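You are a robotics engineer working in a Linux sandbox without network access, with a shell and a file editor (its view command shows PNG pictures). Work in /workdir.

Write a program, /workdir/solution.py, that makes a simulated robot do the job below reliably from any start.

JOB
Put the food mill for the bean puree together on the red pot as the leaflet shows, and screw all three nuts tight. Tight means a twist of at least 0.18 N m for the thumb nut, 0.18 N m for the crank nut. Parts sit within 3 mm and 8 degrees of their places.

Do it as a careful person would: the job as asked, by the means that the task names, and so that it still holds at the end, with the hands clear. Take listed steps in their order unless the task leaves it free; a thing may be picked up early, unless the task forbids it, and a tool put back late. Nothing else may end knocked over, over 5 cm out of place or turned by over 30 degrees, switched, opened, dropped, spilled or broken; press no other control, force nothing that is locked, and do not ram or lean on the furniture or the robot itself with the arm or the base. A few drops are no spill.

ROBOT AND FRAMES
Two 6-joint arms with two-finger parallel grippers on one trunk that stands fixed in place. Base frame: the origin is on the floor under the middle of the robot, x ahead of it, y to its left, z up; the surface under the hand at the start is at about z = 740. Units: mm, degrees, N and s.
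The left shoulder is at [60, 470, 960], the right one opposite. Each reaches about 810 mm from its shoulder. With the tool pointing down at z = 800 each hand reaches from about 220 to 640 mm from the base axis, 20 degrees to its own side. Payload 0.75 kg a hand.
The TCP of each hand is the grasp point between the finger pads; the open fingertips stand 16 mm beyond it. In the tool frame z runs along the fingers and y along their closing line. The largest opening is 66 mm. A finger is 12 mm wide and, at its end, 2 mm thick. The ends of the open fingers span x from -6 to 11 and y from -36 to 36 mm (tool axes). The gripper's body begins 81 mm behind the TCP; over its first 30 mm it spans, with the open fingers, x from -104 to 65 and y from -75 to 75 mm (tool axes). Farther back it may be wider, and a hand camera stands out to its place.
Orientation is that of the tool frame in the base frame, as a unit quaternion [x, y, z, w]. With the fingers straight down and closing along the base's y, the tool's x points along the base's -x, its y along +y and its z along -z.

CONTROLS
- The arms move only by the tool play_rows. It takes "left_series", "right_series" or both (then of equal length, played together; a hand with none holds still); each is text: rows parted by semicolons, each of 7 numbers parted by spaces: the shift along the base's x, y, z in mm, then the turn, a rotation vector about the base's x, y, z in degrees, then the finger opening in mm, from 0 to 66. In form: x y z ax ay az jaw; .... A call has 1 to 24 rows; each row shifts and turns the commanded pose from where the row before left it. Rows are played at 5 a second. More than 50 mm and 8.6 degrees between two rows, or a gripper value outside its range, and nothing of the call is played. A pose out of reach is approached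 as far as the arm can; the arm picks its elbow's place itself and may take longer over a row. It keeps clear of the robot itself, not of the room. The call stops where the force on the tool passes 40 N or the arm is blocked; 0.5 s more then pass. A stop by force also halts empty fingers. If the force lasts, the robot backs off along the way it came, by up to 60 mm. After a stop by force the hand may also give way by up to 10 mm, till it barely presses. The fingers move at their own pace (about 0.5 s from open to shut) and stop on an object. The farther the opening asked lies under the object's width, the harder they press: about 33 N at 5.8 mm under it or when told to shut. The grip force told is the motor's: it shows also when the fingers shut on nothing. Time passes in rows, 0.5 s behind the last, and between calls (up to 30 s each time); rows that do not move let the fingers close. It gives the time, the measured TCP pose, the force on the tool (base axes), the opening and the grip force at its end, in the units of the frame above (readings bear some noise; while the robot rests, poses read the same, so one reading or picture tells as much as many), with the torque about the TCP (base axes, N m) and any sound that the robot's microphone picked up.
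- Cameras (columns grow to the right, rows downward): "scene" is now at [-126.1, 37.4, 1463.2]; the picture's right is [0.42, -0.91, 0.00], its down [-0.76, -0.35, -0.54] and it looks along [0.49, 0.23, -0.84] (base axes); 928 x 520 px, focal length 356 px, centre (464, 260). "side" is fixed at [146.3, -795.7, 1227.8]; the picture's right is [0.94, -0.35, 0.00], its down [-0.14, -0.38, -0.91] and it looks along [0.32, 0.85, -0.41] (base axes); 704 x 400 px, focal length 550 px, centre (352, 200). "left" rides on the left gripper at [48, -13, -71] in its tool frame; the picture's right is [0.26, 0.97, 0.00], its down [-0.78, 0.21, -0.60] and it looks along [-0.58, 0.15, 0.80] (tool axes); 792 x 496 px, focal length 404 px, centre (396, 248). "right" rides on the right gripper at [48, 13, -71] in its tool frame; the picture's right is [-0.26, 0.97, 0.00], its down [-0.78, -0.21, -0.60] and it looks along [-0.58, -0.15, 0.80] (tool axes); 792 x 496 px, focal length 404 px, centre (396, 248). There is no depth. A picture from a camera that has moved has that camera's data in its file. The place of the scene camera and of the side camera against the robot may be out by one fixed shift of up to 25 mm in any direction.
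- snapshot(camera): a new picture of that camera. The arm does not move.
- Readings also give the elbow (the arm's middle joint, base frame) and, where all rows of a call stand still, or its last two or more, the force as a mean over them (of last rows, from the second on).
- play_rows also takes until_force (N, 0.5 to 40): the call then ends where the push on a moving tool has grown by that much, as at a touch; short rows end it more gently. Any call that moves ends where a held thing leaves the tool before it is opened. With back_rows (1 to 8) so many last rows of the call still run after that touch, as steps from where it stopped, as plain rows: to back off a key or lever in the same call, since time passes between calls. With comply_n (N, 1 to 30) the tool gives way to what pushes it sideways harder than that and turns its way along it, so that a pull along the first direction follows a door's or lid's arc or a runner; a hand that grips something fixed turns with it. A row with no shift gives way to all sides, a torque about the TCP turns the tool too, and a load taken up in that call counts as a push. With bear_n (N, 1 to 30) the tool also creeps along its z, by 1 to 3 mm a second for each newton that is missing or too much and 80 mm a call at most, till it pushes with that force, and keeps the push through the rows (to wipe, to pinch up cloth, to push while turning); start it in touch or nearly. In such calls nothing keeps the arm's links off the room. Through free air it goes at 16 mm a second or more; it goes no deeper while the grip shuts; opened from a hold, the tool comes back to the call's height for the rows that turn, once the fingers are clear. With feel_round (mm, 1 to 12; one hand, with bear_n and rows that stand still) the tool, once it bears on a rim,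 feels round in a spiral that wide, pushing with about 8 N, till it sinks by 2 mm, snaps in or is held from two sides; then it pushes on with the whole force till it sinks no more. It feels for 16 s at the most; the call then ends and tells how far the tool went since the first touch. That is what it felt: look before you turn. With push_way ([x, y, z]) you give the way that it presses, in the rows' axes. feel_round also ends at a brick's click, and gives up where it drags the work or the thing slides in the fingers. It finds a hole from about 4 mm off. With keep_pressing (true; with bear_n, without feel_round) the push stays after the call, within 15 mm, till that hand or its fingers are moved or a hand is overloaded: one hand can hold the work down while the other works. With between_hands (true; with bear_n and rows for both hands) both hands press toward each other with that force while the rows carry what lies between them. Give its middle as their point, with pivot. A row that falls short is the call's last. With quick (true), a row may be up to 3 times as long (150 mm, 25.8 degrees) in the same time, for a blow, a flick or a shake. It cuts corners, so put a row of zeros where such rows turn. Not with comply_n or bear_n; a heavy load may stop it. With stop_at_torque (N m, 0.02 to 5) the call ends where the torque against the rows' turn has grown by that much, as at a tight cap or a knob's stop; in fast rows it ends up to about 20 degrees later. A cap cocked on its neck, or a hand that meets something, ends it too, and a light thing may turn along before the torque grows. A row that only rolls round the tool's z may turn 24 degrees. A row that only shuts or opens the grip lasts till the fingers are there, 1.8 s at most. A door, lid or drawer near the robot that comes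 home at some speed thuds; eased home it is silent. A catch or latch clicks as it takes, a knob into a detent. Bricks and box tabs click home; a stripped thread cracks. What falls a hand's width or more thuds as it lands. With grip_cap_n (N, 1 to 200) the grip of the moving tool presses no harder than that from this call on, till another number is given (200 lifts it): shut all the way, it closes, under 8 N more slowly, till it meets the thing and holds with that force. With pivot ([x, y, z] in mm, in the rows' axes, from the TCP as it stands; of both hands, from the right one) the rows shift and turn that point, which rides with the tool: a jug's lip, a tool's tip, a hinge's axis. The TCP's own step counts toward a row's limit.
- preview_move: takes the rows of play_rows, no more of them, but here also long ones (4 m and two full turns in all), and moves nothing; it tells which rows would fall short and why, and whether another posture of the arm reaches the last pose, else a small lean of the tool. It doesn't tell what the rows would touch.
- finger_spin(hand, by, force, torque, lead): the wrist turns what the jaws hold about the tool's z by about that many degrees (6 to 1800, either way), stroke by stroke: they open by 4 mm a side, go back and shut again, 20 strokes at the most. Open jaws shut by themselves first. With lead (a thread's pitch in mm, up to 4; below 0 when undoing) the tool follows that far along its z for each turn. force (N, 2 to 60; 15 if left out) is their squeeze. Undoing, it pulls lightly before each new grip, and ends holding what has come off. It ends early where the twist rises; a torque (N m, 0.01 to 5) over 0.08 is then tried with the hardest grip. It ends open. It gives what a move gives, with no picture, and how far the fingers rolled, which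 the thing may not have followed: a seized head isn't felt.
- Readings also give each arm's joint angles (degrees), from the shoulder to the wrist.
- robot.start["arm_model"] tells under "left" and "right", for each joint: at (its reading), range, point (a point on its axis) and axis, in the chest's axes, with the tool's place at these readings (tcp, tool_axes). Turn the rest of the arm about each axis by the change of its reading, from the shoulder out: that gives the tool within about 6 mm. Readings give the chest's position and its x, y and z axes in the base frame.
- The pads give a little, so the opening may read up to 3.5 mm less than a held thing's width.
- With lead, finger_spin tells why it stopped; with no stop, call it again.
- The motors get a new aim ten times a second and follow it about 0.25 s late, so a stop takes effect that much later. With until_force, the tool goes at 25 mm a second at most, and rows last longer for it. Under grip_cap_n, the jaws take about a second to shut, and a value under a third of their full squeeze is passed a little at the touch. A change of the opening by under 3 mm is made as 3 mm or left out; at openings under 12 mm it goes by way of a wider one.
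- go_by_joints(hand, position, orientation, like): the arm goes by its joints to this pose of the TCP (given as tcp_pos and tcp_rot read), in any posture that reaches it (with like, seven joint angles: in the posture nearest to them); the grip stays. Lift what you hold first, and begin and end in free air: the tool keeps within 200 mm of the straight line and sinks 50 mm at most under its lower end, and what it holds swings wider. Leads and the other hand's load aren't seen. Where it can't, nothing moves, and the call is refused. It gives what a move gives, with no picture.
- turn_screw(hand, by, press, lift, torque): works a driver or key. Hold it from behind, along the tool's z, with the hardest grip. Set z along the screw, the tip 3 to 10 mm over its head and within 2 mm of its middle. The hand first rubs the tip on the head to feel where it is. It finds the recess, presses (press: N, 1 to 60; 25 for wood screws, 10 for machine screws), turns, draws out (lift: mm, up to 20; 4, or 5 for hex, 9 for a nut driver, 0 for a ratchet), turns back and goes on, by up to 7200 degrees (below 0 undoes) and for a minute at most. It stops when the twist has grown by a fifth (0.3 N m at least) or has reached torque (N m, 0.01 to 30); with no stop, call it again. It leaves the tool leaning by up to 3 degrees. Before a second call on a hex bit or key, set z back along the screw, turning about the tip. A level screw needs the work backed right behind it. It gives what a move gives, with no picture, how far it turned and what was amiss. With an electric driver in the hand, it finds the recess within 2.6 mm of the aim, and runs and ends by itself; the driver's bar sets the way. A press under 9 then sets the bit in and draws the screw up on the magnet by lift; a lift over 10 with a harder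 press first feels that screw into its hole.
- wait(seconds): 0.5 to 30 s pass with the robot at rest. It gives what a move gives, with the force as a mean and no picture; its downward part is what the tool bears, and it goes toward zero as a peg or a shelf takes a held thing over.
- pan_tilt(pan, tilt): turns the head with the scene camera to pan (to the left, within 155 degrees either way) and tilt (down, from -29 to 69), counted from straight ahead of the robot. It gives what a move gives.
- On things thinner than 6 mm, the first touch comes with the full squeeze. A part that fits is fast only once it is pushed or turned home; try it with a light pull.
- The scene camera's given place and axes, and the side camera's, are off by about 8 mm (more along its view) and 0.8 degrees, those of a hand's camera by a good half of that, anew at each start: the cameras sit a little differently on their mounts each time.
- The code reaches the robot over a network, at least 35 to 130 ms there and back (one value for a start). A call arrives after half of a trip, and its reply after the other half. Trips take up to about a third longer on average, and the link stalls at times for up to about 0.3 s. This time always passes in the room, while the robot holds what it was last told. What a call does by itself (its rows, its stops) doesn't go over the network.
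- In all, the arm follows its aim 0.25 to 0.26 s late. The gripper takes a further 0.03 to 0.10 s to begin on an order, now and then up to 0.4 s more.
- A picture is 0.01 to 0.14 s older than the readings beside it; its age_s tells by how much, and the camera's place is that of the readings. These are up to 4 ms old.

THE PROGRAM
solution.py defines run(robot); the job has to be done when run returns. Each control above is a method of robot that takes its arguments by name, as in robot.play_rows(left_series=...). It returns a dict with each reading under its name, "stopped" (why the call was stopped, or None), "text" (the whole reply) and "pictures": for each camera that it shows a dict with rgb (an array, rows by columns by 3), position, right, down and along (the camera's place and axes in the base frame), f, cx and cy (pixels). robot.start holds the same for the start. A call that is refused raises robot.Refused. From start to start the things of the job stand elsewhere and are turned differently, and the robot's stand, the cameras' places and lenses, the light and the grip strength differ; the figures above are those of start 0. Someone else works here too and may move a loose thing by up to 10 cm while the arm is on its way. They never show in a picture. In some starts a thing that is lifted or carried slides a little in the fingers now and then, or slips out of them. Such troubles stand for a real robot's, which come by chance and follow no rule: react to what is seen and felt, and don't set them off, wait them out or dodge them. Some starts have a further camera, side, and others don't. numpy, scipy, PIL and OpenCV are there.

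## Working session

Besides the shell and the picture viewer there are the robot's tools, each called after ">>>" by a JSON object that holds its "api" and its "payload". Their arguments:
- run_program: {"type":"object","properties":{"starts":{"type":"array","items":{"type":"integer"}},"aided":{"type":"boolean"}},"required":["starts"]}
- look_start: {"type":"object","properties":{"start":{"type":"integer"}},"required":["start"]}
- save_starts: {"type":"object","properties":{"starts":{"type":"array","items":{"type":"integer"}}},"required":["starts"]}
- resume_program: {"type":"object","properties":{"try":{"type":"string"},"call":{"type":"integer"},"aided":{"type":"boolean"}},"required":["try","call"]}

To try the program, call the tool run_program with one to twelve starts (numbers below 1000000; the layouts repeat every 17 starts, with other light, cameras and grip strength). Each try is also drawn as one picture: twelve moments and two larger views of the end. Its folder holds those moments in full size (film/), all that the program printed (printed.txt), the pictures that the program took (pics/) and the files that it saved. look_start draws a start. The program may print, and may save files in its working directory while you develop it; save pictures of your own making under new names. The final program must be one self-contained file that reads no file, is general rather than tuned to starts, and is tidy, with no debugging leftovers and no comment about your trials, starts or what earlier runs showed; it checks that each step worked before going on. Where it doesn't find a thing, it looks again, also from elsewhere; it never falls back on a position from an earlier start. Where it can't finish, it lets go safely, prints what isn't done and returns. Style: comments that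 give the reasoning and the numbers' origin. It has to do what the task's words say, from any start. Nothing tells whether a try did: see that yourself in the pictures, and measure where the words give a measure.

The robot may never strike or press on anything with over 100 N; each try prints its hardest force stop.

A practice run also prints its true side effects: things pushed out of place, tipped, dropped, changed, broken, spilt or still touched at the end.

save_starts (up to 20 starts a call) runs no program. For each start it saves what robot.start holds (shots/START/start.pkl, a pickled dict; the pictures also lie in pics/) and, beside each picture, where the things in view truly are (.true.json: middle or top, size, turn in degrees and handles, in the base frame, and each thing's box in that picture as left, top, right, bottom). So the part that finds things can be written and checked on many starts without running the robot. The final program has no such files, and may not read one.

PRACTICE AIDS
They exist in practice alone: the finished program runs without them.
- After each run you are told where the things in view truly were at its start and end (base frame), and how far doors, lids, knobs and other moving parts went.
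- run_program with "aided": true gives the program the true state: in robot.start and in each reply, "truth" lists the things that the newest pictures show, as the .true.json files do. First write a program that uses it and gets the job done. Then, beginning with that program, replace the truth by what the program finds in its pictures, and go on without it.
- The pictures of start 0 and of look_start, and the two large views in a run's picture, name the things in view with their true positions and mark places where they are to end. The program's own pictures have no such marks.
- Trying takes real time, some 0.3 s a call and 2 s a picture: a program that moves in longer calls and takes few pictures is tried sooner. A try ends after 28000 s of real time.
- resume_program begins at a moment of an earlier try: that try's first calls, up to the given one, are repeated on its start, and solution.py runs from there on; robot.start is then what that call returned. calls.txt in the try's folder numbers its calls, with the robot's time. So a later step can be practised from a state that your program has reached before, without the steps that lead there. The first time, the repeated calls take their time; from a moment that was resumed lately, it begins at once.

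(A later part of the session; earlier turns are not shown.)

```bash
cd /workdir && cat src/c_*.py src/d_*.py
```

```text
# ----------------------------------------------------------------------------------------
# The parts. All sizes were measured by fitting these models to pictures from many sides.
# ----------------------------------------------------------------------------------------

class Part:
    """`bodies` are upright rings (x, y, inner radius, outer radius, top) that enclose it.
    `period` is the turn after which it looks the same, 0 if it is round."""

    def __init__(self, name, shape, bodies, period=0, grips=()):
        self.name, self.shape, self.period, self.grips = name, shape, period, grips
        self.bodies = np.array(bodies, float)
        self.height = self.bodies[:, 4].max()


class Grip:
    """The fingertips reach down to `place` on the part and find it `width` thick. They close
    along the part's y axis if `square`, and otherwise at any angle."""

    def __init__(self, place, width, square=False, on_axis=False, for_fitting=True):
        self.place, self.width, self.square = np.array(place, float), width, square
        self.pad, self.for_fitting = PAD * (not on_axis, 1, 1), for_fitting
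        self.opening = width + (16 if square and width > 20 else 24)

    def agrees(self, width):
        """Whether the shut fingers read this grip's width; the pads give by up to 3.5 mm."""
        return max(self.width - 4.5, 0.8) < width < self.width + 3.5


def pot_shape():
    shape = Shape(7.).turned([(0, 0), (84, 0), (95, 11), (94.8, 84), (92.3, 85), (90, 85),
                              (89, 5), (0, 5)], rings=(4,), walls=(2,)).ring(94, 84.2, rounded=.8)
    shape.spacing = 4.
    for y in (1, -1):
        shape.line((-16, y * 118, 70.3), (16, y * 118, 70.3), rounded=5)
        for x in (1, -1):
            shape.line((x * 27.3, y * 97, 69), (x * 24.3, y * 112, 70.3), rounded=5)
    return shape


def bowl_shape():
    shape = Shape(7.).turned([(51.8, 2.8), (61.2, 2.8), (85.4, 60.9), (93.7, 60.9), (93.7, 77.5),
                              (96, 77.5), (96, 58.3), (87.3, 58.3), (64, 0)],
                             rings=(0, 1, 2, 4, 5, 6), walls=(5, 7))
    shape.spacing = 4.
    for x in (1, -1):
        shape.block(*sorted((x * 98, x * 147)), 11.2, 64.7, 76.2)
        for z in (75.5, 65.4):
            shape.line((x * 146.1, -10, z), (x * 146.1, 10, z), rounded=1.7)
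            for y in (10.5, -10.5):
                shape.line((x * 100, y, z), (x * 145, y, z), rounded=1.7)
        shape.turned([(3.1, 77.2), (3.1, 99.3), (2.4, 100), (0, 100)], rings=(2,), walls=(0,),
                     x=x * STUD)
    return shape


def sieve_shape():
    return Shape(4.).turned([(59.5, 0), (59.5, 3.2), (5.9, 3.2), (5.9, 18), (4.7, 19), (0, 19)],
                            rings=(1, 4), walls=(2,))


def paddle_shape():
    """A blade that winds up by 22 mm, a hub, a round shaft, a square and a thread."""
    shape, share = Shape(4.), np.linspace(0, 1, 70)
    blade = np.array([heading(1 + 333 * s) for s in share])
    rise = np.outer(1 + 21.9 * share, UP)
    shape.curve(56.2 * blade + rise)
    for end in (0, -1):
        shape.line(18 * blade[end] + rise[end], 54 * blade[end] + rise[end])
    shape.spacing = 3.
    shape.turned([(0, 0), (58, 0)]).turned([(14.5, 2), (14.5, 20), (14.5, 27.9), (13.3, 29.1), (6.3, 29.1), (6.3, 81.9),
                  (4.5, 81.9), (4.5, 90), (3.1, 90), (3.1, 103.4), (2.3, 104.1), (0, 104.1)],
                 rings=(5, 10), walls=(1, 4, 8)).ring(13.3, 27.9, rounded=1.2)
    for x, y in ((4.5, 4.5), (4.5, -4.5), (-4.5, 4.5), (-4.5, -4.5)):
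        shape.line((x, y, 83), (x, y, 89))
    return shape.frame(-4.5, 4.5, 4.5, 90)


def bush_shape():
    return Shape(2.5).turned([(12.15, 0), (12.15, 41), (6.95, 41), (6.95, 0)], rings=(0, 1, 2),
                             walls=(0,))


def bar_shape():
    shape = Shape(5.).frame(-127.1, 127.1, 13.2, 10).block(-127, 127, 13.2, 0, 10)
    return shape.ring(7, 10).ring(3.65, 10, STUD).ring(3.65, 10, -STUD)


def crank_shape():
    shape = Shape(3.).frame(-14.1, 80.1, 12.1, 8.6).block(-14.1, 80.1, 12.1, 0, 8.6)
    shape.turned([(7.3, 8.6), (11.7, 16), (13.1, 38), (8, 46), (0, 46)], rings=(3,),
                 walls=(0, 1), x=KNOB).ring(6.2, 38, KNOB, rounded=6.9)
    shape.spacing = 2.
    return shape.frame(-4.85, 4.85, 4.85, 8.6)


def nut_shape(radius, height):
    return Shape(2.).turned([(0, 0), (radius - .7, 0), (radius, 1), (radius, height - 1.7),
                             (radius - 1.7, height), (0, height)], rings=(1,), walls=(2,)).ring(
        radius - 2.4, height - 1.7, rounded=1.7)


def leaflet_shape():
    """A board that leans back."""
    shape, corners = Shape(14.), [(-211, -92, 0), (211, -92, 0), (211, 65, 257), (-211, 65, 257)]
    for i in range(4):
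        shape.line(corners[i - 1], corners[i])
    return shape


def finger_shape(opening):
    """The sharp edges of both fingers near their tips, in the tool's frame."""
    shape = Shape(2.)
    for side in (1, -1):
        front, back, inner, outer, shoulder = (
            np.array([x, side * (y + opening / 2), z]) for x, y, z in (
                (7.8, 0, 16.2), (-1.8, 0, 16.2), (-17.2, 4.3, -26.6), (7.8, 2.5, 16.2),
                (13.5, 14.3, -11.3)))
        shape.curve(np.linspace(front, back, 8)[1:-1])
        shape.curve(np.linspace(back, inner, 20)[1:]).curve(np.linspace(outer, shoulder, 16)[1:])
    return shape


STUD, KNOB, FINGERTIP = 113.1, 66.8, 16.2
PAD = np.array([1.5, 0, 9])                     # the middle of what the pads hold, tool frame

POT = Part('pot', pot_shape(), [(0, 0, 88, 95, 85), (0, 0, 0, 89, 5)] + [
    (x, y, 0, 18, 76) for x in (-16, 16) for y in (-107, 107)], 180)
BOWL = Part('mill bowl', bowl_shape(), [(0, 0, 93, 96, 78), (0, 0, 84, 96, 61), (0, 0, 72, 96, 45)]
            + [(s * x, 0, 0, 15, 78) for x in (108, 122, 136) for s in (1, -1)]
            + [(s * STUD, 0, 0, 5, 100) for s in (1, -1)], 180,
            [Grip((0, y, 64), 2.4, square=True) for y in (94.8, -94.8)])
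SIEVE = Part('sieve disc', sieve_shape(), [(0, 0, 0, 60, 3), (0, 0, 0, 6, 19)], 0,
             [Grip((0, 0, 5.5), 12)])
PADDLE = Part('paddle', paddle_shape(), [(0, 0, 0, 57, 24), (0, 0, 0, 15, 29), (0, 0, 0, 7, 104)],
              360, [Grip((0, 0, 50), 12.5)])
BUSH = Part('spacer bush', bush_shape(), [(0, 0, 0, 12, 41)], 0, [Grip((0, 0, 19), 24)])
BAR = Part('bridge bar', bar_shape(), [(x, 0, 0, 16, 10) for x in np.linspace(-116, 116, 13)], 180,
           [Grip((0, 0, 2), 26, square=True)])
CRANK = Part('crank', crank_shape(), [(x, 0, 0, 15, 9) for x in (-3, 15, 33, 51, 69)]
             + [(KNOB, 0, 0, 13.5, 46)], 360,
             [Grip((28, 0, 2), 24, square=True), Grip((KNOB, 0, 20), 26, for_fitting=False)])
# The wrist will spin the nuts, so they are gripped right on its axis.
THUMB_NUT = Part('thumb nut', nut_shape(13.3, 18.7), [(0, 0, 0, 13.5, 19)], 0,
                 [Grip((0, 0, 3.5), 26, on_axis=True)])
CRANK_NUT = Part('crank nut', nut_shape(14.3, 21.9), [(0, 0, 0, 14.5, 22)], 0,
                 [Grip((0, 0, 4.5), 28, on_axis=True)])
LEAFLET = Part('leaflet', leaflet_shape(), [(x, 30 * step - 92, 0, 30, 49 * step)
                                            for x in np.linspace(-185, 185, 10)
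                                            for step in range(1, 6)], 360)

# Heights of the undersides above the table once the mill is together: the bowl's step lies on
# the pot's rim, and each further part on the one before.
BOWL_SEAT = 85 - 58.3
SEAT = {BOWL: BOWL_SEAT, SIEVE: BOWL_SEAT + 2.8, PADDLE: BOWL_SEAT + 6, BUSH: BOWL_SEAT + 35.1,
        BAR: BOWL_SEAT + 77.3, THUMB_NUT: BOWL_SEAT + 87.3, CRANK: BOWL_SEAT + 87.9,
        CRANK_NUT: BOWL_SEAT + 96.5}


# ----------------------------------------------------------------------------------------
# Pictures, and fitting a model's edges to them.
# ----------------------------------------------------------------------------------------

class View:
    """One picture with what was read when it was taken."""

    def __init__(self, camera, picture, joints=None):
        self.camera, self.joints = camera, joints
        self.rgb = np.asarray(picture['rgb'])
        self.f = float(picture['f'])
        self.centre = np.array([picture['cx'], picture['cy']], float) - 0.5
        self.given = np.eye(4)
        u, _, vt = np.linalg.svd(np.array([picture['right'], picture['down'], picture['along']]).T)
        self.given[:3, :3], self.given[:3, 3] = u @ vt, picture['position']
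        self.blocked = np.zeros(self.rgb.shape[:2], np.uint8)
        self.find_slopes()

    def find_slopes(self):
        # On a log scale an edge is about as strong in shadow as in sunlight.
        soft = cv2.GaussianBlur(self.rgb.astype(np.float32), (0, 0), 0.9)
        level = np.log(soft + 0.35 * soft.mean() + 10)
        self.slopes = [cv2.Scharr(level, -1, 1, 0) / 32, cv2.Scharr(level, -1, 0, 1) / 32]

    def reduced(self, scale):
        """A copy with `scale` times as many pixels each way."""
        view = copy.copy(self)
        view.rgb, view.blocked = (cv2.resize(layer, None, fx=scale, fy=scale,
                                             interpolation=cv2.INTER_AREA)
                                  for layer in (self.rgb, self.blocked))
        view.f, view.centre = self.f * scale, (self.centre + 0.5) * scale - 0.5
        view.find_slopes()
        return view

    def project(self, points):
        return points[..., :2] / np.maximum(points[..., 2:], 1.) * self.f + self.centre

    def block(self, points, margin):
        """Mark the convex hull of these points (camera frame) as covered."""
        hull = cv2.convexHull(np.clip(self.project(points), -2e4, 2e4).astype(np.int32))
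        cv2.fillConvexPoly(self.blocked, hull, 1)
        cv2.polylines(self.blocked, [hull], True, 1, 2 * margin + 1)

    def is_open(self, pixels):
        """Which of the pixels lie in the picture and aren't covered."""
        height, width = self.blocked.shape
        u, v = np.rint(pixels[..., 0]).astype(int), np.rint(pixels[..., 1]).astype(int)
        inside = (u >= 2) & (v >= 2) & (u < width - 2) & (v < height - 2)
        return inside & (self.blocked[v * inside, u * inside] == 0)

    def edge_strength(self, pixels, normals):
        """The colour slope across the lines with these normals; 0 for edges that run otherwise."""
        grid = pixels.astype(np.float32)
        dx, dy = (cv2.remap(s, grid, None, cv2.INTER_LINEAR) for s in self.slopes)
        nx, ny = normals[:, 0, None, None], normals[:, 1, None, None]
        across, along = ((dx * nx + dy * ny) ** 2).sum(2), ((dy * nx - dx * ny) ** 2).sum(2)
        return np.sqrt(across) * (across / (across + along + 1e-9)) ** 3


class Outline:
    """The edge points of a shape at pose T (camera frame) that the picture can show."""

    def __init__(self, view, shape, T, others=()):
        eye = inv(T)[:3, 3]
        points, tangents = shape.edges(eye)
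        seen = carried(T, points)
        keep = (seen[:, 2] > 25) & ~shape.hides(points, eye)
        self.possible = int(keep.sum())
        for other, T_other in others:
            back = inv(T_other)
            keep &= ~other.hides(carried(back, seen), back[:3, 3])
        pixels = view.project(seen)
        run = view.project(seen + 0.01 * tangents @ T[:3, :3].T) - pixels
        length = np.linalg.norm(run, axis=1)
        # An edge that points at the camera shrinks to a dot and tells nothing.
        keep &= view.is_open(pixels) & (length > 0.002 * view.f / np.maximum(seen[:, 2], 1))
        self.keep = keep
        self.points, self.pixels, seen = points[keep], pixels[keep], seen[keep]
        self.normals = run[keep, ::-1] * (1, -1) / length[keep, None]
        # How far each point moves along its normal for a change of T.
        push = np.c_[self.normals, -(self.normals * seen[:, :2]).sum(1) / seen[:, 2]]
        push = (push * view.f / seen[:, 2:]) @ T[:3, :3]
        self.gain = np.c_[push, np.cross(self.points, push) * RAD]

    def __len__(self):
        return len(self.points)

    def profiles(self, view, reach, step):
        """Edge strength along each normal, from -reach to reach pixels."""
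        offsets = np.arange(-reach, reach + step / 2, step)
        pixels = self.pixels[:, None] + offsets[:, None] * self.normals[:, None]
        return offsets, view.edge_strength(pixels, self.normals) * view.is_open(pixels)


FAINT_EDGE = 0.03       # log-colour slope per pixel: above the wood's grain and the sensor's


def nearest_edges(view, outline, reach):
    """For each outline point: the offset of the best edge close by, and a weight from 0 to 1."""
    offsets, strength = outline.profiles(view, reach + 0.5, 0.5)
    left, mid, right = strength[:, :-2], strength[:, 1:-1], strength[:, 2:]
    worth = (mid >= left) * (mid > right) * mid ** 2 / (mid ** 2 + FAINT_EDGE ** 2)
    best = np.argmax(worth * np.sqrt(mid) * np.exp(-2 * (offsets[1:-1] / reach) ** 2), axis=1)
    a, b, c, weight = (x[np.arange(len(best)), best] for x in (left, mid, right, worth))
    fraction = np.clip((a - c) / np.minimum(2 * (a - 2 * b + c), -1e-9), -0.5, 0.5)
    return offsets[1:-1][best] + 0.5 * fraction, weight


def best_change(view, outline, mean, spread):
    """The change of pose that lays the outline on most edges, by annealed sampling from the
    prior (mean, spread). It looks at all points at once, so single wrong edges don't catch it."""
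    rng = np.random.default_rng(0)
    gain = outline.gain @ spread
    wobble = np.linalg.norm(gain, axis=1)
    reach = int(np.clip(3 * wobble.max() + 3, 4, 40))
    _, strength = outline.profiles(view, reach, 0.5)
    peaks = strength >= cv2.dilate(strength, np.ones((1, 5), np.uint8))
    worth = (peaks * strength ** 2 / (strength ** 2 + FAINT_EDGE ** 2)).astype(np.float32)
    base, rows = outline.gain @ mean + reach, np.arange(len(outline))
    draws = rng.standard_normal((1200, 6))
    width = max(float(np.median(wobble)) / 2.5, 1.)
    while True:
        lobe = np.exp(-0.5 * (np.arange(-int(6 * width), int(6 * width) + 1) / (2 * width)) ** 2)
        padded = np.pad(worth, ((0, 0), (len(lobe) // 2,) * 2))
        reward = np.max([w * padded[:, i:i + worth.shape[1]] for i, w in enumerate(lobe)], axis=0)
        for _ in range(2):
            where = np.clip(np.rint(2 * (base + draws @ gain.T)), 0, 4 * reach).astype(int)
            # The prior only breaks ties: three sigma cost what 4 % of the outline bring.
            score = reward[rows, where].mean(1) - 0.004 * (draws ** 2).sum(1)
            elite = draws[np.argsort(-score)[:60]]
            step = (elite[rng.integers(60, size=1140)] - elite[rng.integers(60, size=1140)])
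            draws = np.vstack([elite, elite[rng.integers(60, size=1140)]
                               + step * rng.uniform(0.1, 0.8, (1140, 1))])
        if width <= 0.7:
            return mean + spread @ elite[0]
        width = max(width / 1.6, 0.7)


class Fit:
    """A shape fitted to a picture. Near the pose T (camera frame), the edges ask for
    root @ change = wish, each row with unit variance. `support` is the share of the
    outline that lies on an edge, `shown` the share that the picture can show at all."""

    def __init__(self, view, shape, guess, covariance, others=()):
        self.camera, self.joints, self.given = view.camera, view.joints, view.given
        self.T, self.support, self.shown = guess, 0., 0.
        spread = np.linalg.cholesky(covariance + 1e-8 * np.eye(6))
        firmness = np.linalg.inv(spread @ spread.T)
        outline = Outline(view, shape, guess, others)
        if len(outline) < 12:
            return
        self.T = nudged(guess, best_change(view, outline, np.zeros(6), spread))
        for reach in (4., 3., 2.5, 2.):
            outline = Outline(view, shape, self.T, others)
            if len(outline) < 12:
                return
            offset, weight = nearest_edges(view, outline, reach)
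            back, change = change_between(self.T, guess), np.zeros(6)
            # Neighbouring points share the model's errors: they count as 40 at 0.6 px each.
            scale = min(1., 40 / len(outline)) / 0.6 ** 2
            for _ in range(5):
                miss = offset - outline.gain @ change
                trust = scale * weight / (1 + (miss / (0.35 * reach)) ** 2) ** 2
                normal = outline.gain.T @ (trust[:, None] * outline.gain)
                pull = outline.gain.T @ (trust * offset)
                change = np.linalg.solve(normal + firmness, pull + firmness @ back)
            self.T = nudged(self.T, change)
        self.root = np.linalg.cholesky(normal + 1e-7 * np.eye(6)).T
        self.wish = np.linalg.solve(self.root.T, pull - normal @ change)
        self.support = float(np.mean(weight * np.exp(-0.5 * (miss / 1.2) ** 2)))
        self.shown = len(outline) / outline.possible
```

```bash
cd /workdir && cat src/e_*.py src/f_*.py
```

```text
# ----------------------------------------------------------------------------------------
# Where things are and how the robot is really built: one least-squares problem over all fits.
# ----------------------------------------------------------------------------------------

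class Chain:
    """The joints of one arm: waist, shoulder, elbow, forearm roll, wrist pitch, wrist roll.
    With all at zero the arm points straight up. Lengths come from the robot's arm_model."""

    def __init__(self, start, hand):
        model = start['arm_model'][hand]
        used = [i for i, (low, high) in enumerate(model['range']) if high > low]
        points = np.array(model['point'], float)[used]
        self.limits = np.array(model['range'], float)[used]
        self.shoulder = points[1] + np.rint(start['chest position'])
        self.sense = float(np.sign(model['axis'][0][2]))       # the left arm is a mirror image
        self.upper, self.fore = norm(points[2] - points[1]), norm(points[4] - points[2])
        self.hand = norm(model['tcp'] - points[4])
        # The elbow stands to the front of the upper arm's line by this angle.
        self.crook = np.arccos((points[2] - points[1])[2] / self.upper) / RAD
        forward = heading(self.sense * model['at'][0]) @ (points[2] - points[1])
        self.crook = np.sign(forward) * self.crook - model['at'][1]

    def frames(self, q):
        """The pose of each joint's link, and last that of the tool."""
        s, T, out = self.sense, pose(self.shoulder), []
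        elbow = self.upper * np.array([np.sin(self.crook * RAD), 0, np.cos(self.crook * RAD)])
        for place, turn in (((0, 0, 0), (0, 0, s * q[0])), ((0, 0, 0), (0, q[1], 0)),
                            (elbow, (0, q[2], 0)), ((0, 0, self.fore), (0, 0, s * q[3])),
                            ((0, 0, 0), (0, q[4], 0)), ((0, 0, self.hand), (0, 0, s * q[5]))):
            T = T @ pose(place, turn)
            out.append(T)
        return out

    def tool(self, q):
        return self.frames(q)[-1]

    def axes(self, q):
        """Direction of each joint's axis, and a point on it."""
        F = self.frames(q)
        return (np.array([f[:3, 1] if i in (1, 2, 4) else self.sense * f[:3, 2]
                          for i, f in enumerate(F)]), np.array([f[:3, 3] for f in F]))

    def stretch(self, T):
        """Distance from the shoulder to the wrist when the tool is at T."""
        return norm(T[:3, 3] - self.hand * T[:3, 2] - self.shoulder)

    def joints(self, T):
        """The joint angles (elbow up, wrist bent down) for tool pose T, or for the nearest."""
        wrist = T[:3, 3] - self.hand * T[:3, 2] - self.shoulder
        a, b, waist = self.upper, self.fore, bearing(wrist)
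        bend = np.arccos(np.clip((wrist @ wrist - a * a - b * b) / (2 * a * b), -1, 1))
        rise = np.arctan2(norm(wrist[:2]), wrist[2]) - np.arctan2(b * np.sin(bend),
                                                                  a + b * np.cos(bend))
        M = (inv(upright((0, 0, 0), waist) @ pose(turn=(0, (rise + bend) / RAD, 0))) @ T)
        return np.array([self.sense * waist, rise / RAD - self.crook, bend / RAD + self.crook,
                         self.sense * bearing(M[:2, 2]), np.arccos(np.clip(M[2, 2], -1, 1)) / RAD,
                         self.sense * bearing((-M[2, 0], M[2, 1]))])

    def levers(self, q):
        """How far elbow, wrist and TCP stand out beyond the joint before them, in metres."""
        F = self.frames(q)
        return np.diff([F[0][:3, 0] @ F[i][:3, 3] for i in (1, 2, 4, 5)]) / 1000

    def weight(self, q):
        """Gravity's torque on shoulder, elbow and wrist pitch, each about 1 at full stretch."""
        upper, fore, hand = self.levers(q)
        return np.array([0, 1.8 * upper + 1.3 * fore + 0.4 * hand, 2.8 * fore + 0.8 * hand, 0,
                         5 * hand, 0])


class Thing:
    """A part for as long as it stays put: on the table, on other parts or in a hand."""

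    def __init__(self, part, T, sigma, hand=None, rise=None):
        """T is in the base frame, and `sigma` tells how sure it is along the part's own axes;
        `rise` is the height above the table, if known. In a `hand`, both go by the tool's
        axes, and the part pivots between the pads."""
        self.part, self.T, self.hand, self.rise = part, T, hand, rise
        self.prior, spread = T, np.diag(np.array(sigma, float))
        if hand:
            R, lever = T[:3, :3].T, T[:3, 3] - PAD
            spread = np.block([[R, R @ np.cross(np.eye(3), lever).T * RAD], [0 * R, R]]) @ spread
        self.firmness, self.fits = np.linalg.inv(spread @ spread.T), []
        # Its covariance if the robot's unknowns were known, and how it follows them.
        self.covariance = self.follows = None
        self.covered = False                    # by other parts, so that pictures can't tell of it

    @property
    def place(self):
        return self.T[:3, 3].copy()


class World:
    """The unknowns are the table's height, each camera's place on its mount, each arm's joint
    zeros, sag and stand, and the pose of every Thing."""

    MOUNT, ZERO, SAG, STAND = slice(0, 6), slice(6, 12), slice(12, 18), slice(18, 24)
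    # Priors, from the errors that the robot's description gives for cameras and readings.
    ARM_SIGMA = ([4, 4, 4, .5, .5, .5] + [1, 1, 1, 2, 2, 2.5] + [1e-3, .2, .2, 1e-3, .2, 1e-3]
                 + [2, 2, 1, .15, .15, 1e-3])
    HEAD_SIGMA = [15, 15, 15, .8, .8, .8] + [1e-3] * 18
    JITTER = np.array([.15, .15, .15, .04, .04, .04])          # of one picture's camera pose

    def __init__(self, start):
        self.chains = {hand: Chain(start, hand) for hand in ('left', 'right')}
        self.mounts = {}
        for hand in self.chains:
            tool = from_quaternion(start[hand + '_tcp_pos'], start[hand + '_tcp_rot'])
            self.mounts[hand] = inv(tool) @ View(hand, start['pictures'][hand]).given
        self.first = {'left': 1, 'right': 25, 'scene': 49}
        sigma = np.array([4.] + 2 * self.ARM_SIGMA + self.HEAD_SIGMA)
        self.values, self.covariance = np.zeros(len(sigma)), np.diag(sigma ** 2)
        # The normal equations of the priors and of the Things that are no more.
        self.firmness, self.pull = np.diag(sigma ** -2), np.zeros(len(sigma))
        self.things = []

    @property
    def table(self):
        return 740. + self.values[0]

    def errors(self, camera):
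        return self.values[self.first[camera]:self.first[camera] + 24]

    def true_joints(self, hand, q):
        errors = self.errors(hand)
        return q + errors[self.ZERO] + errors[self.SAG] * self.chains[hand].weight(q)

    def stand(self, hand):
        base = pose(self.chains[hand].shoulder)
        return nudged(base, self.errors(hand)[self.STAND]) @ inv(base)

    def tool(self, hand, q):
        """Where the tool truly is when the joints read q."""
        return self.stand(hand) @ self.chains[hand].tool(self.true_joints(hand, q))

    def joints_for(self, hand, T):
        """What the joints read when the tool truly is at T."""
        true = self.chains[hand].joints(inv(self.stand(hand)) @ T)
        return 2 * true - self.true_joints(hand, true)

    def mount(self, hand):
        return nudged(self.mounts[hand], self.errors(hand)[self.MOUNT])

    def eye(self, view):
        """Where the camera truly was."""
        if view.joints is None:
            return nudged(view.given, self.errors('scene')[self.MOUNT])
        return self.tool(view.camera, view.joints) @ self.mount(view.camera)

    def seen_from(self, view, thing):
        """The thing's pose in the camera's frame."""
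        return inv(self.mount(view.camera) if thing.hand else self.eye(view)) @ thing.T

    def add(self, thing):
        if thing.rise is not None:
            thing.T = shifted(thing.T, UP * (self.table + thing.rise - thing.T[2, 3]))
        self.things.append(thing)
        self.condense(thing)
        return thing

    def keep_only(self, things):
        """Of the other Things, keep just what their fits tell about the robot."""
        for thing in [thing for thing in self.things if thing not in things]:
            H, g, _ = self.condense(thing)
            self.firmness, self.pull = self.firmness + H, self.pull + g + H @ self.values
            self.things.remove(thing)

    def sensitivity(self, view, thing):
        """The thing's pose in the camera's frame, and how it changes with the robot's unknowns
        and with the camera's own jitter."""
        T = self.seen_from(view, thing)

        def about(axes, points):                # the camera turns: the thing goes the other way
            return np.c_[np.cross(axes, points) * RAD, -axes].T

        def frame_moves(F):
            slide = np.r_[-F[:3, :3], np.zeros((3, 3))]
            return np.c_[slide, about(F[:3, :3].T, F[:3, 3])]

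        whole = np.zeros((6, len(self.values)))
        J = whole[:, self.first[view.camera]:]
        J[:, self.MOUNT] = frame_moves(inv(T))
        if view.joints is not None and not thing.hand:
            chain = self.chains[view.camera]
            axes, points = chain.axes(self.true_joints(view.camera, view.joints))
            local = inv(thing.T) @ self.stand(view.camera)
            J[:, self.ZERO] = about(axes @ local[:3, :3].T, carried(local, points))
            J[:, self.SAG] = J[:, self.ZERO] * chain.weight(view.joints)
            J[:, self.STAND] = frame_moves(local @ pose(chain.shoulder))
        return T, whole, J[:, self.MOUNT] * self.JITTER * (0.5 if thing.hand else 1)

    def expect(self, view, thing):
        """The pose in which the picture should show the thing, and its covariance."""
        T, J, jitter = self.sensitivity(view, thing)
        J = J + thing.follows
        return T, J @ self.covariance @ J.T + thing.covariance + jitter @ jitter.T

    def condense(self, thing, fresh=None):
        """The normal equations that the thing gives for the robot's unknowns once its own are
        eliminated, and its own step. A fit that disagrees with the others counts less."""
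        n = len(self.values)
        H, g, firm = np.zeros((n + 6, n + 6)), np.zeros(n + 6), thing.firmness.copy()
        if thing.rise is not None:
            pair, tie, firm[2, 2] = [0, n + 2], np.array([1, -1]) * firm[2, 2], 0
            H[np.ix_(pair, pair)] += np.array([tie, -tie])
            g[pair] += tie * (thing.T[2, 3] - self.table - thing.rise)
        H[n:, n:] += firm
        g[n:] += firm @ change_between(thing.T, thing.prior)
        for fit in thing.fits:
            T, J, jitter = self.sensitivity(fit, thing)
            noise = fit.root @ jitter
            white = np.linalg.inv(np.linalg.cholesky(np.eye(6) + noise @ noise.T))
            miss = white @ (fit.wish - fit.root @ change_between(fit.T, T))
            J = white @ fit.root @ np.c_[J, np.eye(6)]
            weight = 1. if fit is fresh else 1 / (1 + miss @ miss / 25)
            H, g = H + weight * J.T @ J, g + weight * J.T @ miss
        thing.covariance = np.linalg.inv(H[n:, n:])
        thing.follows = -thing.covariance @ H[n:, :n]
        step = thing.covariance @ g[n:]
        return H[:n, :n] + H[:n, n:] @ thing.follows, g[:n] - H[:n, n:] @ step, step

    def learn(self, thing, fit):
        """Take in one more fit, by two Gauss-Newton steps."""
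        thing.fits.append(fit)
        for fresh in (fit, None):
            Hs, gs, steps = zip(*(self.condense(other, fresh) for other in self.things))
            self.covariance = np.linalg.inv(self.firmness + sum(Hs))
            change = self.covariance @ (self.pull - self.firmness @ self.values + sum(gs))
            self.values += change
            for other, step in zip(self.things, steps):
                other.T = nudged(other.T, step + other.follows @ change)


# ----------------------------------------------------------------------------------------
# Moving an arm whose joints are soft and have friction.
# ----------------------------------------------------------------------------------------

class Trouble(Exception):
    """A step didn't work; the text says what was seen or felt."""


class Arm:
    """A joint rests anywhere within a dead band round its aim, and that band sags with the
    load. So each aim leads the wanted angle by the sag and by half the band, and the rest is
    corrected from the readings. Only changes of the aim are sent, never the aim itself."""

    # Degrees, from the difference between commanded and read angles.
    SAG = np.array([0, -1.55, -.75, 0, 0, 0])
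    BAND, BAND_PER_LOAD = np.array([.2, .05, .45, .12, .12, .25]), np.array([0, .93, 0, 0, 0, 0])
    # Turning a big joint back by less than this is less exact than making up for it elsewhere.
    LEAST_RETURN = np.array([.25, .25, .5, .04, .04, .1])
    # What errors cost: 1 mm sideways as much as 2.5 mm of height, 2 degrees of lean, 0.5 of yaw.
    COST = np.array([1, 1, .4, .5, .5, 2])
    OPEN = 66.

    def __init__(self, robot, world, hand):
        self.robot, self.world, self.hand, self.chain = robot, world, hand, world.chains[hand]
        self.jaw = self.OPEN
        self.take_over(robot.start)

    def read(self, reply):
        T = from_quaternion(reply[self.hand + '_tcp_pos'], reply[self.hand + '_tcp_rot'])
        self.q, self.width = self.chain.joints(T), reply[self.hand + '_gripper_width']
        self.twist = -float(T[:3, 2] @ reply[self.hand + '_ft_torque'])     # what the hand exerts
        return reply

    def take_over(self, reply):
        """After a call in which the robot chose the aim, assume it is the read pose."""
        self.read(reply)
        self.way = np.zeros(6)
        self.aim = self.q + self.lead(self.q, self.way)
        return reply

    @property
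    def tool(self):
        return self.world.tool(self.hand, self.q)

    def band(self, q):
        return self.BAND + self.BAND_PER_LOAD * np.abs(self.chain.weight(q))

    def lead(self, q, way):
        return self.SAG * self.chain.weight(q) + way * self.band(q)

    def play(self, steps, **options):
        rows = ['%.3f %.3f %.3f %.4f %.4f %.4f %.1f' % (*step, self.jaw) for step in steps]
        for first in range(0, len(rows), 24):
            series = {self.hand + '_series': ';'.join(rows[first:first + 24])}
            reply = self.read(self.robot.play_rows(**series, **options))
            if reply['stopped'] and 'stop_at_torque' in options:
                break
            if reply['stopped']:
                self.take_over(reply)
                raise Trouble('the %s arm was stopped: %s' % (self.hand, reply['stopped']))
        return reply

    def follow(self, path, rest, touching=False):
        """Run through the joint angles in `path`, a row each, then stand for `rest` rows.
        Unless the tool may be touching something, the lag is then taken to be the dead band."""
        start, way = self.q, self.way.copy()
        moved, before, aims = np.zeros(6, bool), self.q, [self.aim]
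        for q in path:
            moving = np.abs(q - before) > 1e-4
            way[moving], moved = np.sign(q - before)[moving], moved | moving
            if before is start:                 # take up the slack before anything moves
                aims.append(np.where(moving, start + self.lead(start, way), self.aim))
            aims.append(np.where(moved, q + self.lead(q, way), self.aim))
            before = q
        steps, poses = [], [self.chain.tool(aim) for aim in aims]
        for A, B in zip(poses, poses[1:]):
            step = np.r_[(B - A)[:3, 3], rotvec((B @ inv(A))[:3, :3])]
            count = int(np.ceil(max(norm(step[:3]) / 48, norm(step[3:]) / 8.4, 1e-6)))
            steps += [step / count] * count
        self.aim, self.way = aims[-1], way
        self.play(steps + [np.zeros(6)] * rest)
        if not touching:
            self.aim = np.where(moved, self.q + self.lead(self.q, way), self.aim)

    def swing(self, T, speed=40., rest=3):
        """A long move: round the waist, so that it neither cuts through the arm's own stand
        nor rolls the wrist past its stop. `speed` is the most mm in a row."""
        start, goal, free = self.q, self.world.joints_for(self.hand, T), np.r_[0, 1, 1, 1, 1, 0]
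        A, B = self.chain.tool(start * free), self.chain.tool(goal * free)
        turn = np.abs(goal - start)
        if turn[3] > 40:                        # a straight path might straighten the wrist
            free = 0 * free
        length = norm((B - A)[:3, 3]) + turn[0] * RAD * norm((A + B)[:2, 3] / 2
                                                              - self.chain.shoulder[:2])
        angle = norm(change_between(A, B)[3:]) + abs(goal[5] - start[5] - goal[0] + start[0])
        count = int(np.ceil(max(length / speed, angle / min(8., speed / 4)))) + 2
        # The first and last two rows are shorter, so that a held part isn't jerked.
        pace = np.minimum(np.minimum(np.arange(count), np.arange(count)[::-1]) + 1, 3)
        self.follow([np.where(free, self.chain.joints(blend(A, B, share)),
                              start + share * (goal - start))
                     for share in np.cumsum(pace) / pace.sum()], rest)

    def toward(self, T, point):
        """Joint angles that bring `point` (tool frame) to its place under T and spare the
        joints tiny returns."""
        goal = self.world.joints_for(self.hand, T)
        step = goal - self.q
        axes, points = self.chain.axes(goal)
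        tip = carried(self.chain.tool(goal), point)
        J = self.COST[:, None] * np.c_[np.cross(axes, tip - points) * RAD, axes].T
        hold, wanted = np.zeros(6, bool), J @ step
        for _ in range(3):
            hold |= np.abs(step) < np.where(step * self.way > 0, 0.03, self.LEAST_RETURN)
            A = J * ~hold
            start = (goal - self.q) * ~hold
            step = start + np.linalg.solve(A.T @ A + 0.05 * np.eye(6), A.T @ (wanted - A @ start))
        return self.q + step

    def glide(self, T, point=(0, 0, 0), speed=6., rest=3, touching=False):
        """A short, straight move."""
        goal = self.toward(T, point)
        A, B = self.chain.tool(self.q), self.chain.tool(goal)
        change = change_between(A, B)
        count = int(np.ceil(max(norm(change[:3]), 3 * norm(change[3:]), 1e-6) / speed))
        still = np.abs(goal - self.q) < 1e-6
        path = [np.where(still, self.q, self.chain.joints(blend(A, B, (i + 1) / count)))
                for i in range(count)]
        self.follow(path, rest, touching)

    def error(self, T, point=(0, 0, 0)):
        """How far `point` (base axes) and the tool's turn are from their places under T."""
        tool = self.tool
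        return np.r_[carried(tool, point) - carried(T, point), rotvec((tool @ inv(T))[:3, :3])]

    def settle(self, T, point=(0, 0, 0), within=0.3, tries=6):
        """Correct until `point` is within so many mm sideways; height and lean count less."""
        for _ in range(tries):
            error = self.error(T, point)
            if (norm(error[:2]) < within and abs(error[2]) < 1 + 5 * within
                    and norm(error[3:5]) < 0.6 + within and abs(error[5]) < 0.05 + within):
                return True
            self.glide(T, point, speed=3.)
        return False

    @property
    def rolled(self):
        """The last joint's angle about the tool's z, which is clockwise seen from above."""
        return self.chain.sense * self.q[5]

    def roll(self, to, rate=23.5, **options):
        """Turn the last joint alone, by `rate` degrees a row."""
        angle, axis = to - self.rolled, self.chain.tool(self.aim)[:3, 2]
        count = int(np.ceil(abs(angle) / rate + 1e-6))
        reply = self.play([np.r_[0, 0, 0, axis * angle / count]] * count, **options)
        self.aim[5], self.way[5] = self.q[5], 0
        return reply

    def grip(self, opening, force=200):
        """Set the fingers and tell the opening that they reach."""
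        self.jaw = float(np.clip(opening, 0, self.OPEN))
        self.play([np.zeros(6)], grip_cap_n=force)
        return self.width

    def look(self):
        picture = self.robot.snapshot(camera=self.hand)['pictures'][self.hand]
        return View(self.hand, picture, self.q)
```

```bash
cd /workdir && cat src/g_*.py src/h_*.py
```

```text
# ----------------------------------------------------------------------------------------
# Finding parts whose place isn't known: by their edges and colours, and by the calm round them.
# ----------------------------------------------------------------------------------------

PLATFORM = (186., 836.)                         # front edge and top of the plate under the arms
WORK_AREA = np.array([(170., -620.), (760., 820.)])            # x and y of all that arms reach

# Points on each part's surface, by their colour. The parts are looked for in this order.
MARKS = {
    POT: {'red': circle(95.5, 50, 16), 'pale': np.r_[circle(45, 6), circle(88, 60)]},
    LEAFLET: {'pale': [(x, .61 * z - 93, z) for x in (-190, -60, 60, 190) for z in (15, 120, 240)]},
    BOWL: {'plain': circle(72, 34, 12), 'dark': [(x, 0, 77) for x in (-138, -128, 128, 138)]},
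    PADDLE: {'pale': circle(40, 14, 12), 'dark': circle(10.5, 29.5)},
    SIEVE: {'pale': np.r_[circle(48, 3.5), circle(28, 3.5), circle(11, 3.5)]},
    BAR: {'pale': [(x, 0, 10.2) for x in (-95, -70, -45, -20, 20, 45, 70, 95)]},
    CRANK: {'pale': [(x, y, 9) for x in (14, 28, 42) for y in (-5, 5)],
            'warm': [(KNOB, 0, 46.5)]},
    CRANK_NUT: {'red': circle(6, 22.2, 4)},
    THUMB_NUT: {'dark': circle(6, 19, 4)},
    BUSH: {'pale': np.r_[circle(12.3, 24), circle(9.5, 41.2)]},
}


@functools.lru_cache(maxsize=None)
def surroundings(part):
    """Points on the table, about 13 mm outside the part."""
    if part is LEAFLET:
        return np.array([(x, -106, 0) for x in np.linspace(-200, 200, 7)]
                        + [(x, .61 * z - 92, z) for x in (-228, 228) for z in range(0, 150, 25)])
    rings = part.bodies
    points = np.vstack([circle(r + 13, 0, 12) + (x, y, 0) for x, y, _, r, _ in rings])
    apart = np.hypot(points[:, :1] - rings[:, 0], points[:, 1:2] - rings[:, 1]) - rings[:, 3]
    points = points[apart.min(1) > 11]
    return points[::len(points) // 16 + 1]


def grid(low, high, step):
    """Points of the plane z = 0, as an array of rows by columns by 3."""
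    x, y = (np.arange(low[i], high[i] + step / 4, step) for i in (0, 1))
    return np.stack(np.meshgrid(x, y, [0.], indexing='ij'), -1)[:, :, 0]


class Finder:
    """Maps of one picture, at about 2.5 mm a pixel, in which many poses are scored at once."""

    DIRECTIONS = 8

    def __init__(self, world, view):
        self.table, self.eye = world.table, world.eye(view)
        self.view = view.reduced(min(1., (self.eye[2, 3] - self.table) / view.f / 2))
        dx, dy = self.view.slopes
        edges = []
        for normal in circle(1, 0, 2 * self.DIRECTIONS)[:self.DIRECTIONS]:
            across = ((dx * normal[0] + dy * normal[1]) ** 2).sum(2)
            along = ((dy * normal[0] - dx * normal[1]) ** 2).sum(2)
            square = across * (across / (across + along + 1e-9)) ** 6
            edges.append(cv2.GaussianBlur(square / (square + (1.5 * FAINT_EDGE) ** 2), (0, 0), 0.7))
        # Steel and plastic are neutral and wood is warm, though hardly so in the window's glare.
        # That glare also greys black parts, so dark means darker than what is round it.
        r, g, b = cv2.GaussianBlur(self.view.rgb.astype(np.float32), (0, 0), 0.6).transpose(2, 0, 1)
        self.warmth, self.rosiness = (r - b) / (r + b + 20), (r - g) / (r + g + 20)
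        red, warm = ramp(self.rosiness - .45 * self.warmth, .06, .14), ramp(self.warmth, .07, .19)
        backdrop = cv2.morphologyEx(np.ascontiguousarray(r), cv2.MORPH_CLOSE, np.ones((25, 25)))
        dark, plain = ramp(r / (backdrop + 1), .8, .55), (1 - red) * (1 - warm)
        colours = {'red': red, 'warm': warm * (1 - red), 'plain': plain, 'dark': plain * dark,
                   'pale': plain * ramp(r / np.median(r), .35, .6) * (1 - .6 * dark),
                   'calm': 1 - np.max(edges, axis=0)}
        self.layer = {name: self.DIRECTIONS + i for i, name in enumerate(colours)}
        self.maps = np.array(edges + list(colours.values()), np.float32)
        self.cover([(x, y, PLATFORM[1]) for x in (60, PLATFORM[0]) for y in (-560, 560)])

    def cover(self, points):
        """Nothing is to be found within the convex hull of these points."""
        points = carried(inv(self.eye), points)
        if points[:, 2].min() > 20:
            self.view.block(points, 0)
        blocked = self.view.blocked > 0
        blocked[[0, -1]] = blocked[:, [0, -1]] = True
        self.maps[:, blocked] = -1

    def explain(self, part, T):
        """The part is known to be at T: no other can be found in its pixels."""
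        if part is LEAFLET:
            return self.cover(carried(T, part.shape.points))
        for x, y, _, radius, top in part.bodies:
            self.cover(carried(T, np.r_[circle(.9 * radius, 0, 12), circle(radius, top, 12)]
                               + (x, y, 0)))

    def pixels(self, points, shifts):
        """Row and column of each point after each shift."""
        back = inv(self.eye)
        seen = (carried(back, points).T[:, None].astype(np.float32)
                + (back[:3, :3] @ shifts.T)[..., None].astype(np.float32))
        zoom = self.view.f / np.maximum(seen[2], 1)
        return tuple(np.clip(seen[i] * zoom + np.float32(self.view.centre[i] + .5), 0,
                             self.maps.shape[2 - i] - 1).astype(np.int32) for i in (1, 0))

    def mean(self, layers, points, shifts):
        """The maps' mean at the points, for each shift. Covered points weigh a third."""
        values = self.maps[(layers, *self.pixels(points, shifts))]
        covered = (values < 0).sum(1)
        return (values.sum(1) + covered) / (len(points) - covered * 2 / 3 + 1e-3)

    def table_top(self):
        """The outline of the wooden table within the work area."""
        places = grid(*WORK_AREA, 4.)
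        where = self.pixels([self.table * UP], places.reshape(-1, 3))
        warmth = self.warmth[where] * (self.rosiness[where] > .03)
        wood = (warmth > .6 * np.percentile(warmth, 80)).reshape(places.shape[:2]).astype(np.uint8)
        wood = cv2.morphologyEx(wood, cv2.MORPH_OPEN, np.ones((13, 13)))       # drops its legs
        return cv2.convexHull(places[wood > 0][:, :2].astype(np.float32))

    def likeness(self, part, T, shifts, colours):
        """How well the colours at these points of the part agree, after each shift."""
        eye, score = (inv(T) @ self.eye)[:3, 3], 1.
        for colour, points in colours.items():
            points = np.array(points, float)
            points = carried(T, points[~part.shape.hides(points, eye)])
            score = score * (.2 + .8 * self.mean(self.layer[colour], points, shifts))
        return score

    def scores(self, part, T, shifts, most_points):
        """How well the part's edges and colours agree at T, moved by each of the shifts."""
        eye, seen = (inv(T) @ self.eye)[:3, 3], inv(self.eye) @ T
        points, tangents = part.shape.edges(eye)
        keep = np.flatnonzero(~part.shape.hides(points, eye))
        keep = keep[::len(keep) // most_points + 1]
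        run = (self.view.project(carried(seen, points[keep] + tangents[keep]))
               - self.view.project(carried(seen, points[keep])))
        layers = np.rint(np.arctan2(-run[:, 0], run[:, 1]) / np.pi * self.DIRECTIONS).astype(int)
        return (self.mean(layers % self.DIRECTIONS, carried(T, points[keep]), shifts)
                * self.likeness(part, T, shifts, MARKS[part]))

    def search(self, part, area, allowed=None):
        """A few likely (score, pose) pairs for the part on the table, with its x and y within
        the area and near the `allowed` outline."""
        def best_of(place, step, shifts, roughly):
            # The leaflet faces the robot.
            yaws = np.arange(-120, -60, 3) if part is LEAFLET else np.arange(0, part.period or 1, step)
            poses = [upright(place, yaw) for yaw in yaws]
            scores = np.array([self.scores(part, T, shifts, 40 if roughly else 400) for T in poses])
            turn, around = scores.argmax(0), {'calm': surroundings(part)}
            scores = scores.max(0)
            for k in np.unique(turn):
                scores[turn == k] *= self.likeness(part, poses[k], shifts[turn == k], around)
            i = np.argmax(scores)
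            return float(scores[i]), shifted(poses[turn[i]], shifts[i])

        step, found = 5 if part is BAR else 12, []
        tile = grid((-80, -80), (75, 75), 5.).reshape(-1, 3)
        for place in grid(area[0] + 80, area[1] + 79, 160.).reshape(-1, 3) + self.table * UP:
            shifts = tile[[np.all(p < area[1]) and (
                allowed is None or cv2.pointPolygonTest(allowed, tuple(p), True) > -25)
                for p in (place + tile)[:, :2]]]
            if len(shifts):
                found.append(best_of(place, step, shifts, True))
        near = grid((-4.5, -4.5), (4.5, 4.5), 1.5).reshape(-1, 3)
        return [best_of(T[:3, 3], step / 2, near, False)
                for _, T in sorted(found, key=lambda entry: -entry[0])[:3]]


# ----------------------------------------------------------------------------------------
# Choosing grasps and places: what is in reach, and what keeps the hand clear.
# ----------------------------------------------------------------------------------------

DOWN = pose(turn=(0, 180, 0))
FORK = np.array([3., 0, 7])     # where the knob lies between the fingers, in the tool's frame
REACH = 588.            # shoulder to wrist; the arm is straight at 606, and soft just before


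@functools.lru_cache(maxsize=None)
def hand_points(opening):
    """Points on the outside of the gripper, in the tool's frame."""
    points = []
    for depth in np.arange(0, 97, 6.):          # the fingers widen from the tips to their slides
        back, front = max(-1.8 - .36 * depth, -25), 7.8 + .21 * depth if depth < 45 else 32
        points += [(x, side * (opening / 2 + y), FINGERTIP - depth)
                   for x in np.linspace(back, front, 2 + int(depth / 18)) for side in (1, -1)
                   for y in (0, min(2.5 + .43 * depth, 31))]
    points += [(x, y, -81) for x in np.linspace(-104, 65, 13) for y in np.linspace(-75, 75, 11)]
    points += [(x, y, -58) for x in (40, 53, 66) for y in (-28, -14, 0, 14, 28)]       # camera
    points += [(*(60 * heading(a))[:2], z) for a in range(0, 360, 45) for z in (-140, -210)]
    return np.array(points)


def bodies_at(part, T):
    """The part's rings (x, y, inner radius, outer radius, top) in the base frame."""
    rings = part.bodies.copy()
    tops = carried(T, rings[:, [0, 1, 4]])
    rings[:, :2], rings[:, 4] = tops[:, :2], tops[:, 2]
    return rings


class Room:
    """What a hand must keep clear of. Hands come from above, so everything counts as solid
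    from its top down."""

    def __init__(self, world, things):
        self.world, self.table = world, world.table
        stands = [(*chain.shoulder[:2], 0, 75, 1000) for chain in world.chains.values()]
        self.rings = np.vstack([stands] + [bodies_at(t.part, t.T) for t in things])

    def gaps(self, T, opening):
        """The hand's distance from each ring and from the platform."""
        points, rings = carried(T, hand_points(round(opening))), self.rings
        rings = rings[np.linalg.norm(rings[:, :2] - T[:2, 3], axis=1) < rings[:, 3] + 260]
        radius = np.hypot(points[:, :1] - rings[:, 0], points[:, 1:2] - rings[:, 1])
        aside = np.maximum(np.maximum(rings[:, 2] - radius, radius - rings[:, 3]), 0)
        above = np.maximum(points[:, 2:] - rings[:, 4], 0)
        platform = np.hypot(*np.maximum(points[:, ::2] - PLATFORM, 0).T).min()
        return np.r_[np.hypot(aside, above).min(0), platform]

    def gap_round(self, part, T):
        """How far the part, standing at T, is from the others in plan view."""
        own, rings = bodies_at(part, T), self.rings
        apart = np.hypot(own[:, :1] - rings[:, 0], own[:, 1:2] - rings[:, 1])
        return min((apart - own[:, 3:4] - rings[:, 3]).min(),
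                   (own[:, 0] - own[:, 3]).min() - PLATFORM[0])

    def reaches(self, hand, T, spare=0.):
        chain = self.world.chains[hand]
        q = self.world.joints_for(hand, T)
        return (chain.stretch(T) < REACH - spare and q[4] > 14 and abs(q[3]) < 140
                and np.all((q > chain.limits[:, 0] + 8) & (q < chain.limits[:, 1] - 8)))

    def cost(self, hand, T, opening, least_gap=5.):
        """How awkward the tool pose is; infinite if it is out of reach or too tight."""
        chain = self.world.chains[hand]
        if chain.stretch(T) >= REACH or not self.reaches(hand, T):
            return np.inf
        gaps = self.gaps(T, opening)
        if gaps.min() < least_gap:
            return np.inf
        q = chain.joints(T)
        return (float(np.sum(np.maximum(24 - gaps, 0) ** 2)) / 20 + (abs(q[3]) + abs(q[5])) / 40
                + max(25 - q[4], 0) / 2 + max(chain.stretch(T) - 540, 0) / 10)


class Grasp:
    """A tool pose `G` in a part's frame: turned by `yaw`, tilted about the closing line so as
    to reach farther, and leaning across it so as to keep clear of something."""

    def __init__(self, grip, yaw, tilt=0., lean=0.):
        self.grip, self.yaw, self.tilt, self.lean = grip, yaw, tilt, lean
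        R = upright((0, 0, 0), yaw) @ pose(turn=(0, -tilt, 0)) @ pose(turn=(lean, 0, 0)) @ DOWN
        corners = [(x, y * (grip.opening / 2 + 2.5), FINGERTIP)
                   for x in (-1.8, 7.8) for y in (1, -1)]
        lowest = carried(R, corners)[:, 2].min()
        self.G = shifted(R, grip.place - np.r_[carried(R, grip.pad)[:2], lowest])
        self.cost = abs(tilt) / 3 + abs(lean)

    @property
    def held(self):
        """The part's pose in the tool's frame: the flat pads square it up when they close."""
        return inv(Grasp(self.grip, self.yaw, self.tilt).G)


@functools.lru_cache(maxsize=None)
def grasps(part, for_fitting):
    """Parts are fitted with the tool upright; they are only carried over with a tilt."""
    found = []
    for grip in part.grips:
        if grip.for_fitting or not for_fitting:
            tilts = (0,) if for_fitting else (0, 10, 20, 28, 35, -10, -20, -28)
            found += [Grasp(grip, yaw, tilt, lean) for tilt in tilts
                      for yaw in range(0, 360, 180 if grip.square else 15)
                      for lean in ((0, 8, -8) if part in (BAR, CRANK) and grip.square else (0,))]
    return found


def turns(part):
    """The turns about its axis after which the part is the same as before."""
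    return range(0, 360, part.period or 15)


def best_turn(room, part, seat, held, opening, rolls=(-180, 180)):
    """The cost and the pose of the part for the handiest way to lay it on its seat, with the
    wrist's roll within the given range."""
    chain, choices = room.world.chains['left'], []
    for turn in turns(part):
        T = seat @ upright((0, 0, 0), turn)
        handy = rolls[0] < chain.sense * chain.joints(T @ inv(held))[5] < rolls[1]
        choices.append((room.cost('left', T @ inv(held), opening, 0) if handy else np.inf, T))
    return min(choices, key=lambda choice: choice[0])


def fork_round_knob(room, crank):
    """The cost and the pose for the right hand to reach in from the side, its camera on top
    and its fingers either side of the crank's knob. The left hand needs the room above."""
    knob, choices = carried(crank, (KNOB, 0, 37)), []
    for aside in range(-45, 46, 5):
        for pitch in (15, 20):
            R = (upright((0, 0, 0), yaw_of(crank) + 180 + aside) @ pose(turn=(0, 90 + pitch, 0))
                 @ upright((0, 0, 0), 180))
            T = shifted(R, knob - carried(R, FORK))
            choices.append((room.cost('right', T, 30, 2) + abs(aside) / 6 + pitch / 5, T))
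    return min(choices, key=lambda choice: choice[0])


def fitting_grasp(room, part, T, seat):
    """The left hand's best grasp of the part at T for laying it on its seat, or None."""
    best, least = None, np.inf
    for grasp in grasps(part, True):
        cost = grasp.cost + room.cost('left', T @ grasp.G, grasp.grip.opening)
        if cost < least and part.period and seat is not None:
            cost += best_turn(room, part, seat, grasp.held, grasp.grip.opening)[0]
        if cost < least:
            best, least = grasp, cost
    return best


def carrying_grasps(room, hand, part, T):
    """The hand's possible grasps of the part at T: the best for each grip and tilt."""
    best = {}
    for grasp in grasps(part, False):
        key = (id(grasp.grip), grasp.tilt)
        cost = grasp.cost + room.cost(hand, T @ grasp.G, grasp.grip.opening)
        if cost < best.get(key, (np.inf,))[0]:
            best[key] = (cost, grasp)
    return sorted(best.values(), key=lambda choice: choice[0])


def plan_carry(room, hand, part, T, spots, suits):
    """A grasp at T and a pose on one of the (ranked) spots that `suits`, or None."""
    choices, best, least = carrying_grasps(room, hand, part, T), None, np.inf
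    shoulder = room.world.chains[hand].shoulder
    for spot_cost, spot in spots:
        # The part turns with the arm's waist, and the wrist can add to that.
        swing = bearing(spot - shoulder) - bearing(T[:3, 3] - shoulder)
        for grasp_cost, grasp in choices:
            for turn in (0, 25, -25, 50, -50, 90, -90):
                if spot_cost + grasp_cost >= least:
                    break
                there = upright(spot, yaw_of(T) + swing + turn) @ pose(-grasp.grip.place * (1, 1, 0))
                if room.gap_round(part, there) < 10:
                    continue
                cost = spot_cost + grasp_cost + room.cost(hand, there @ grasp.G, grasp.grip.opening)
                if cost < least and suits(there):
                    best, least = (grasp, there), cost
                    break
    return best
```

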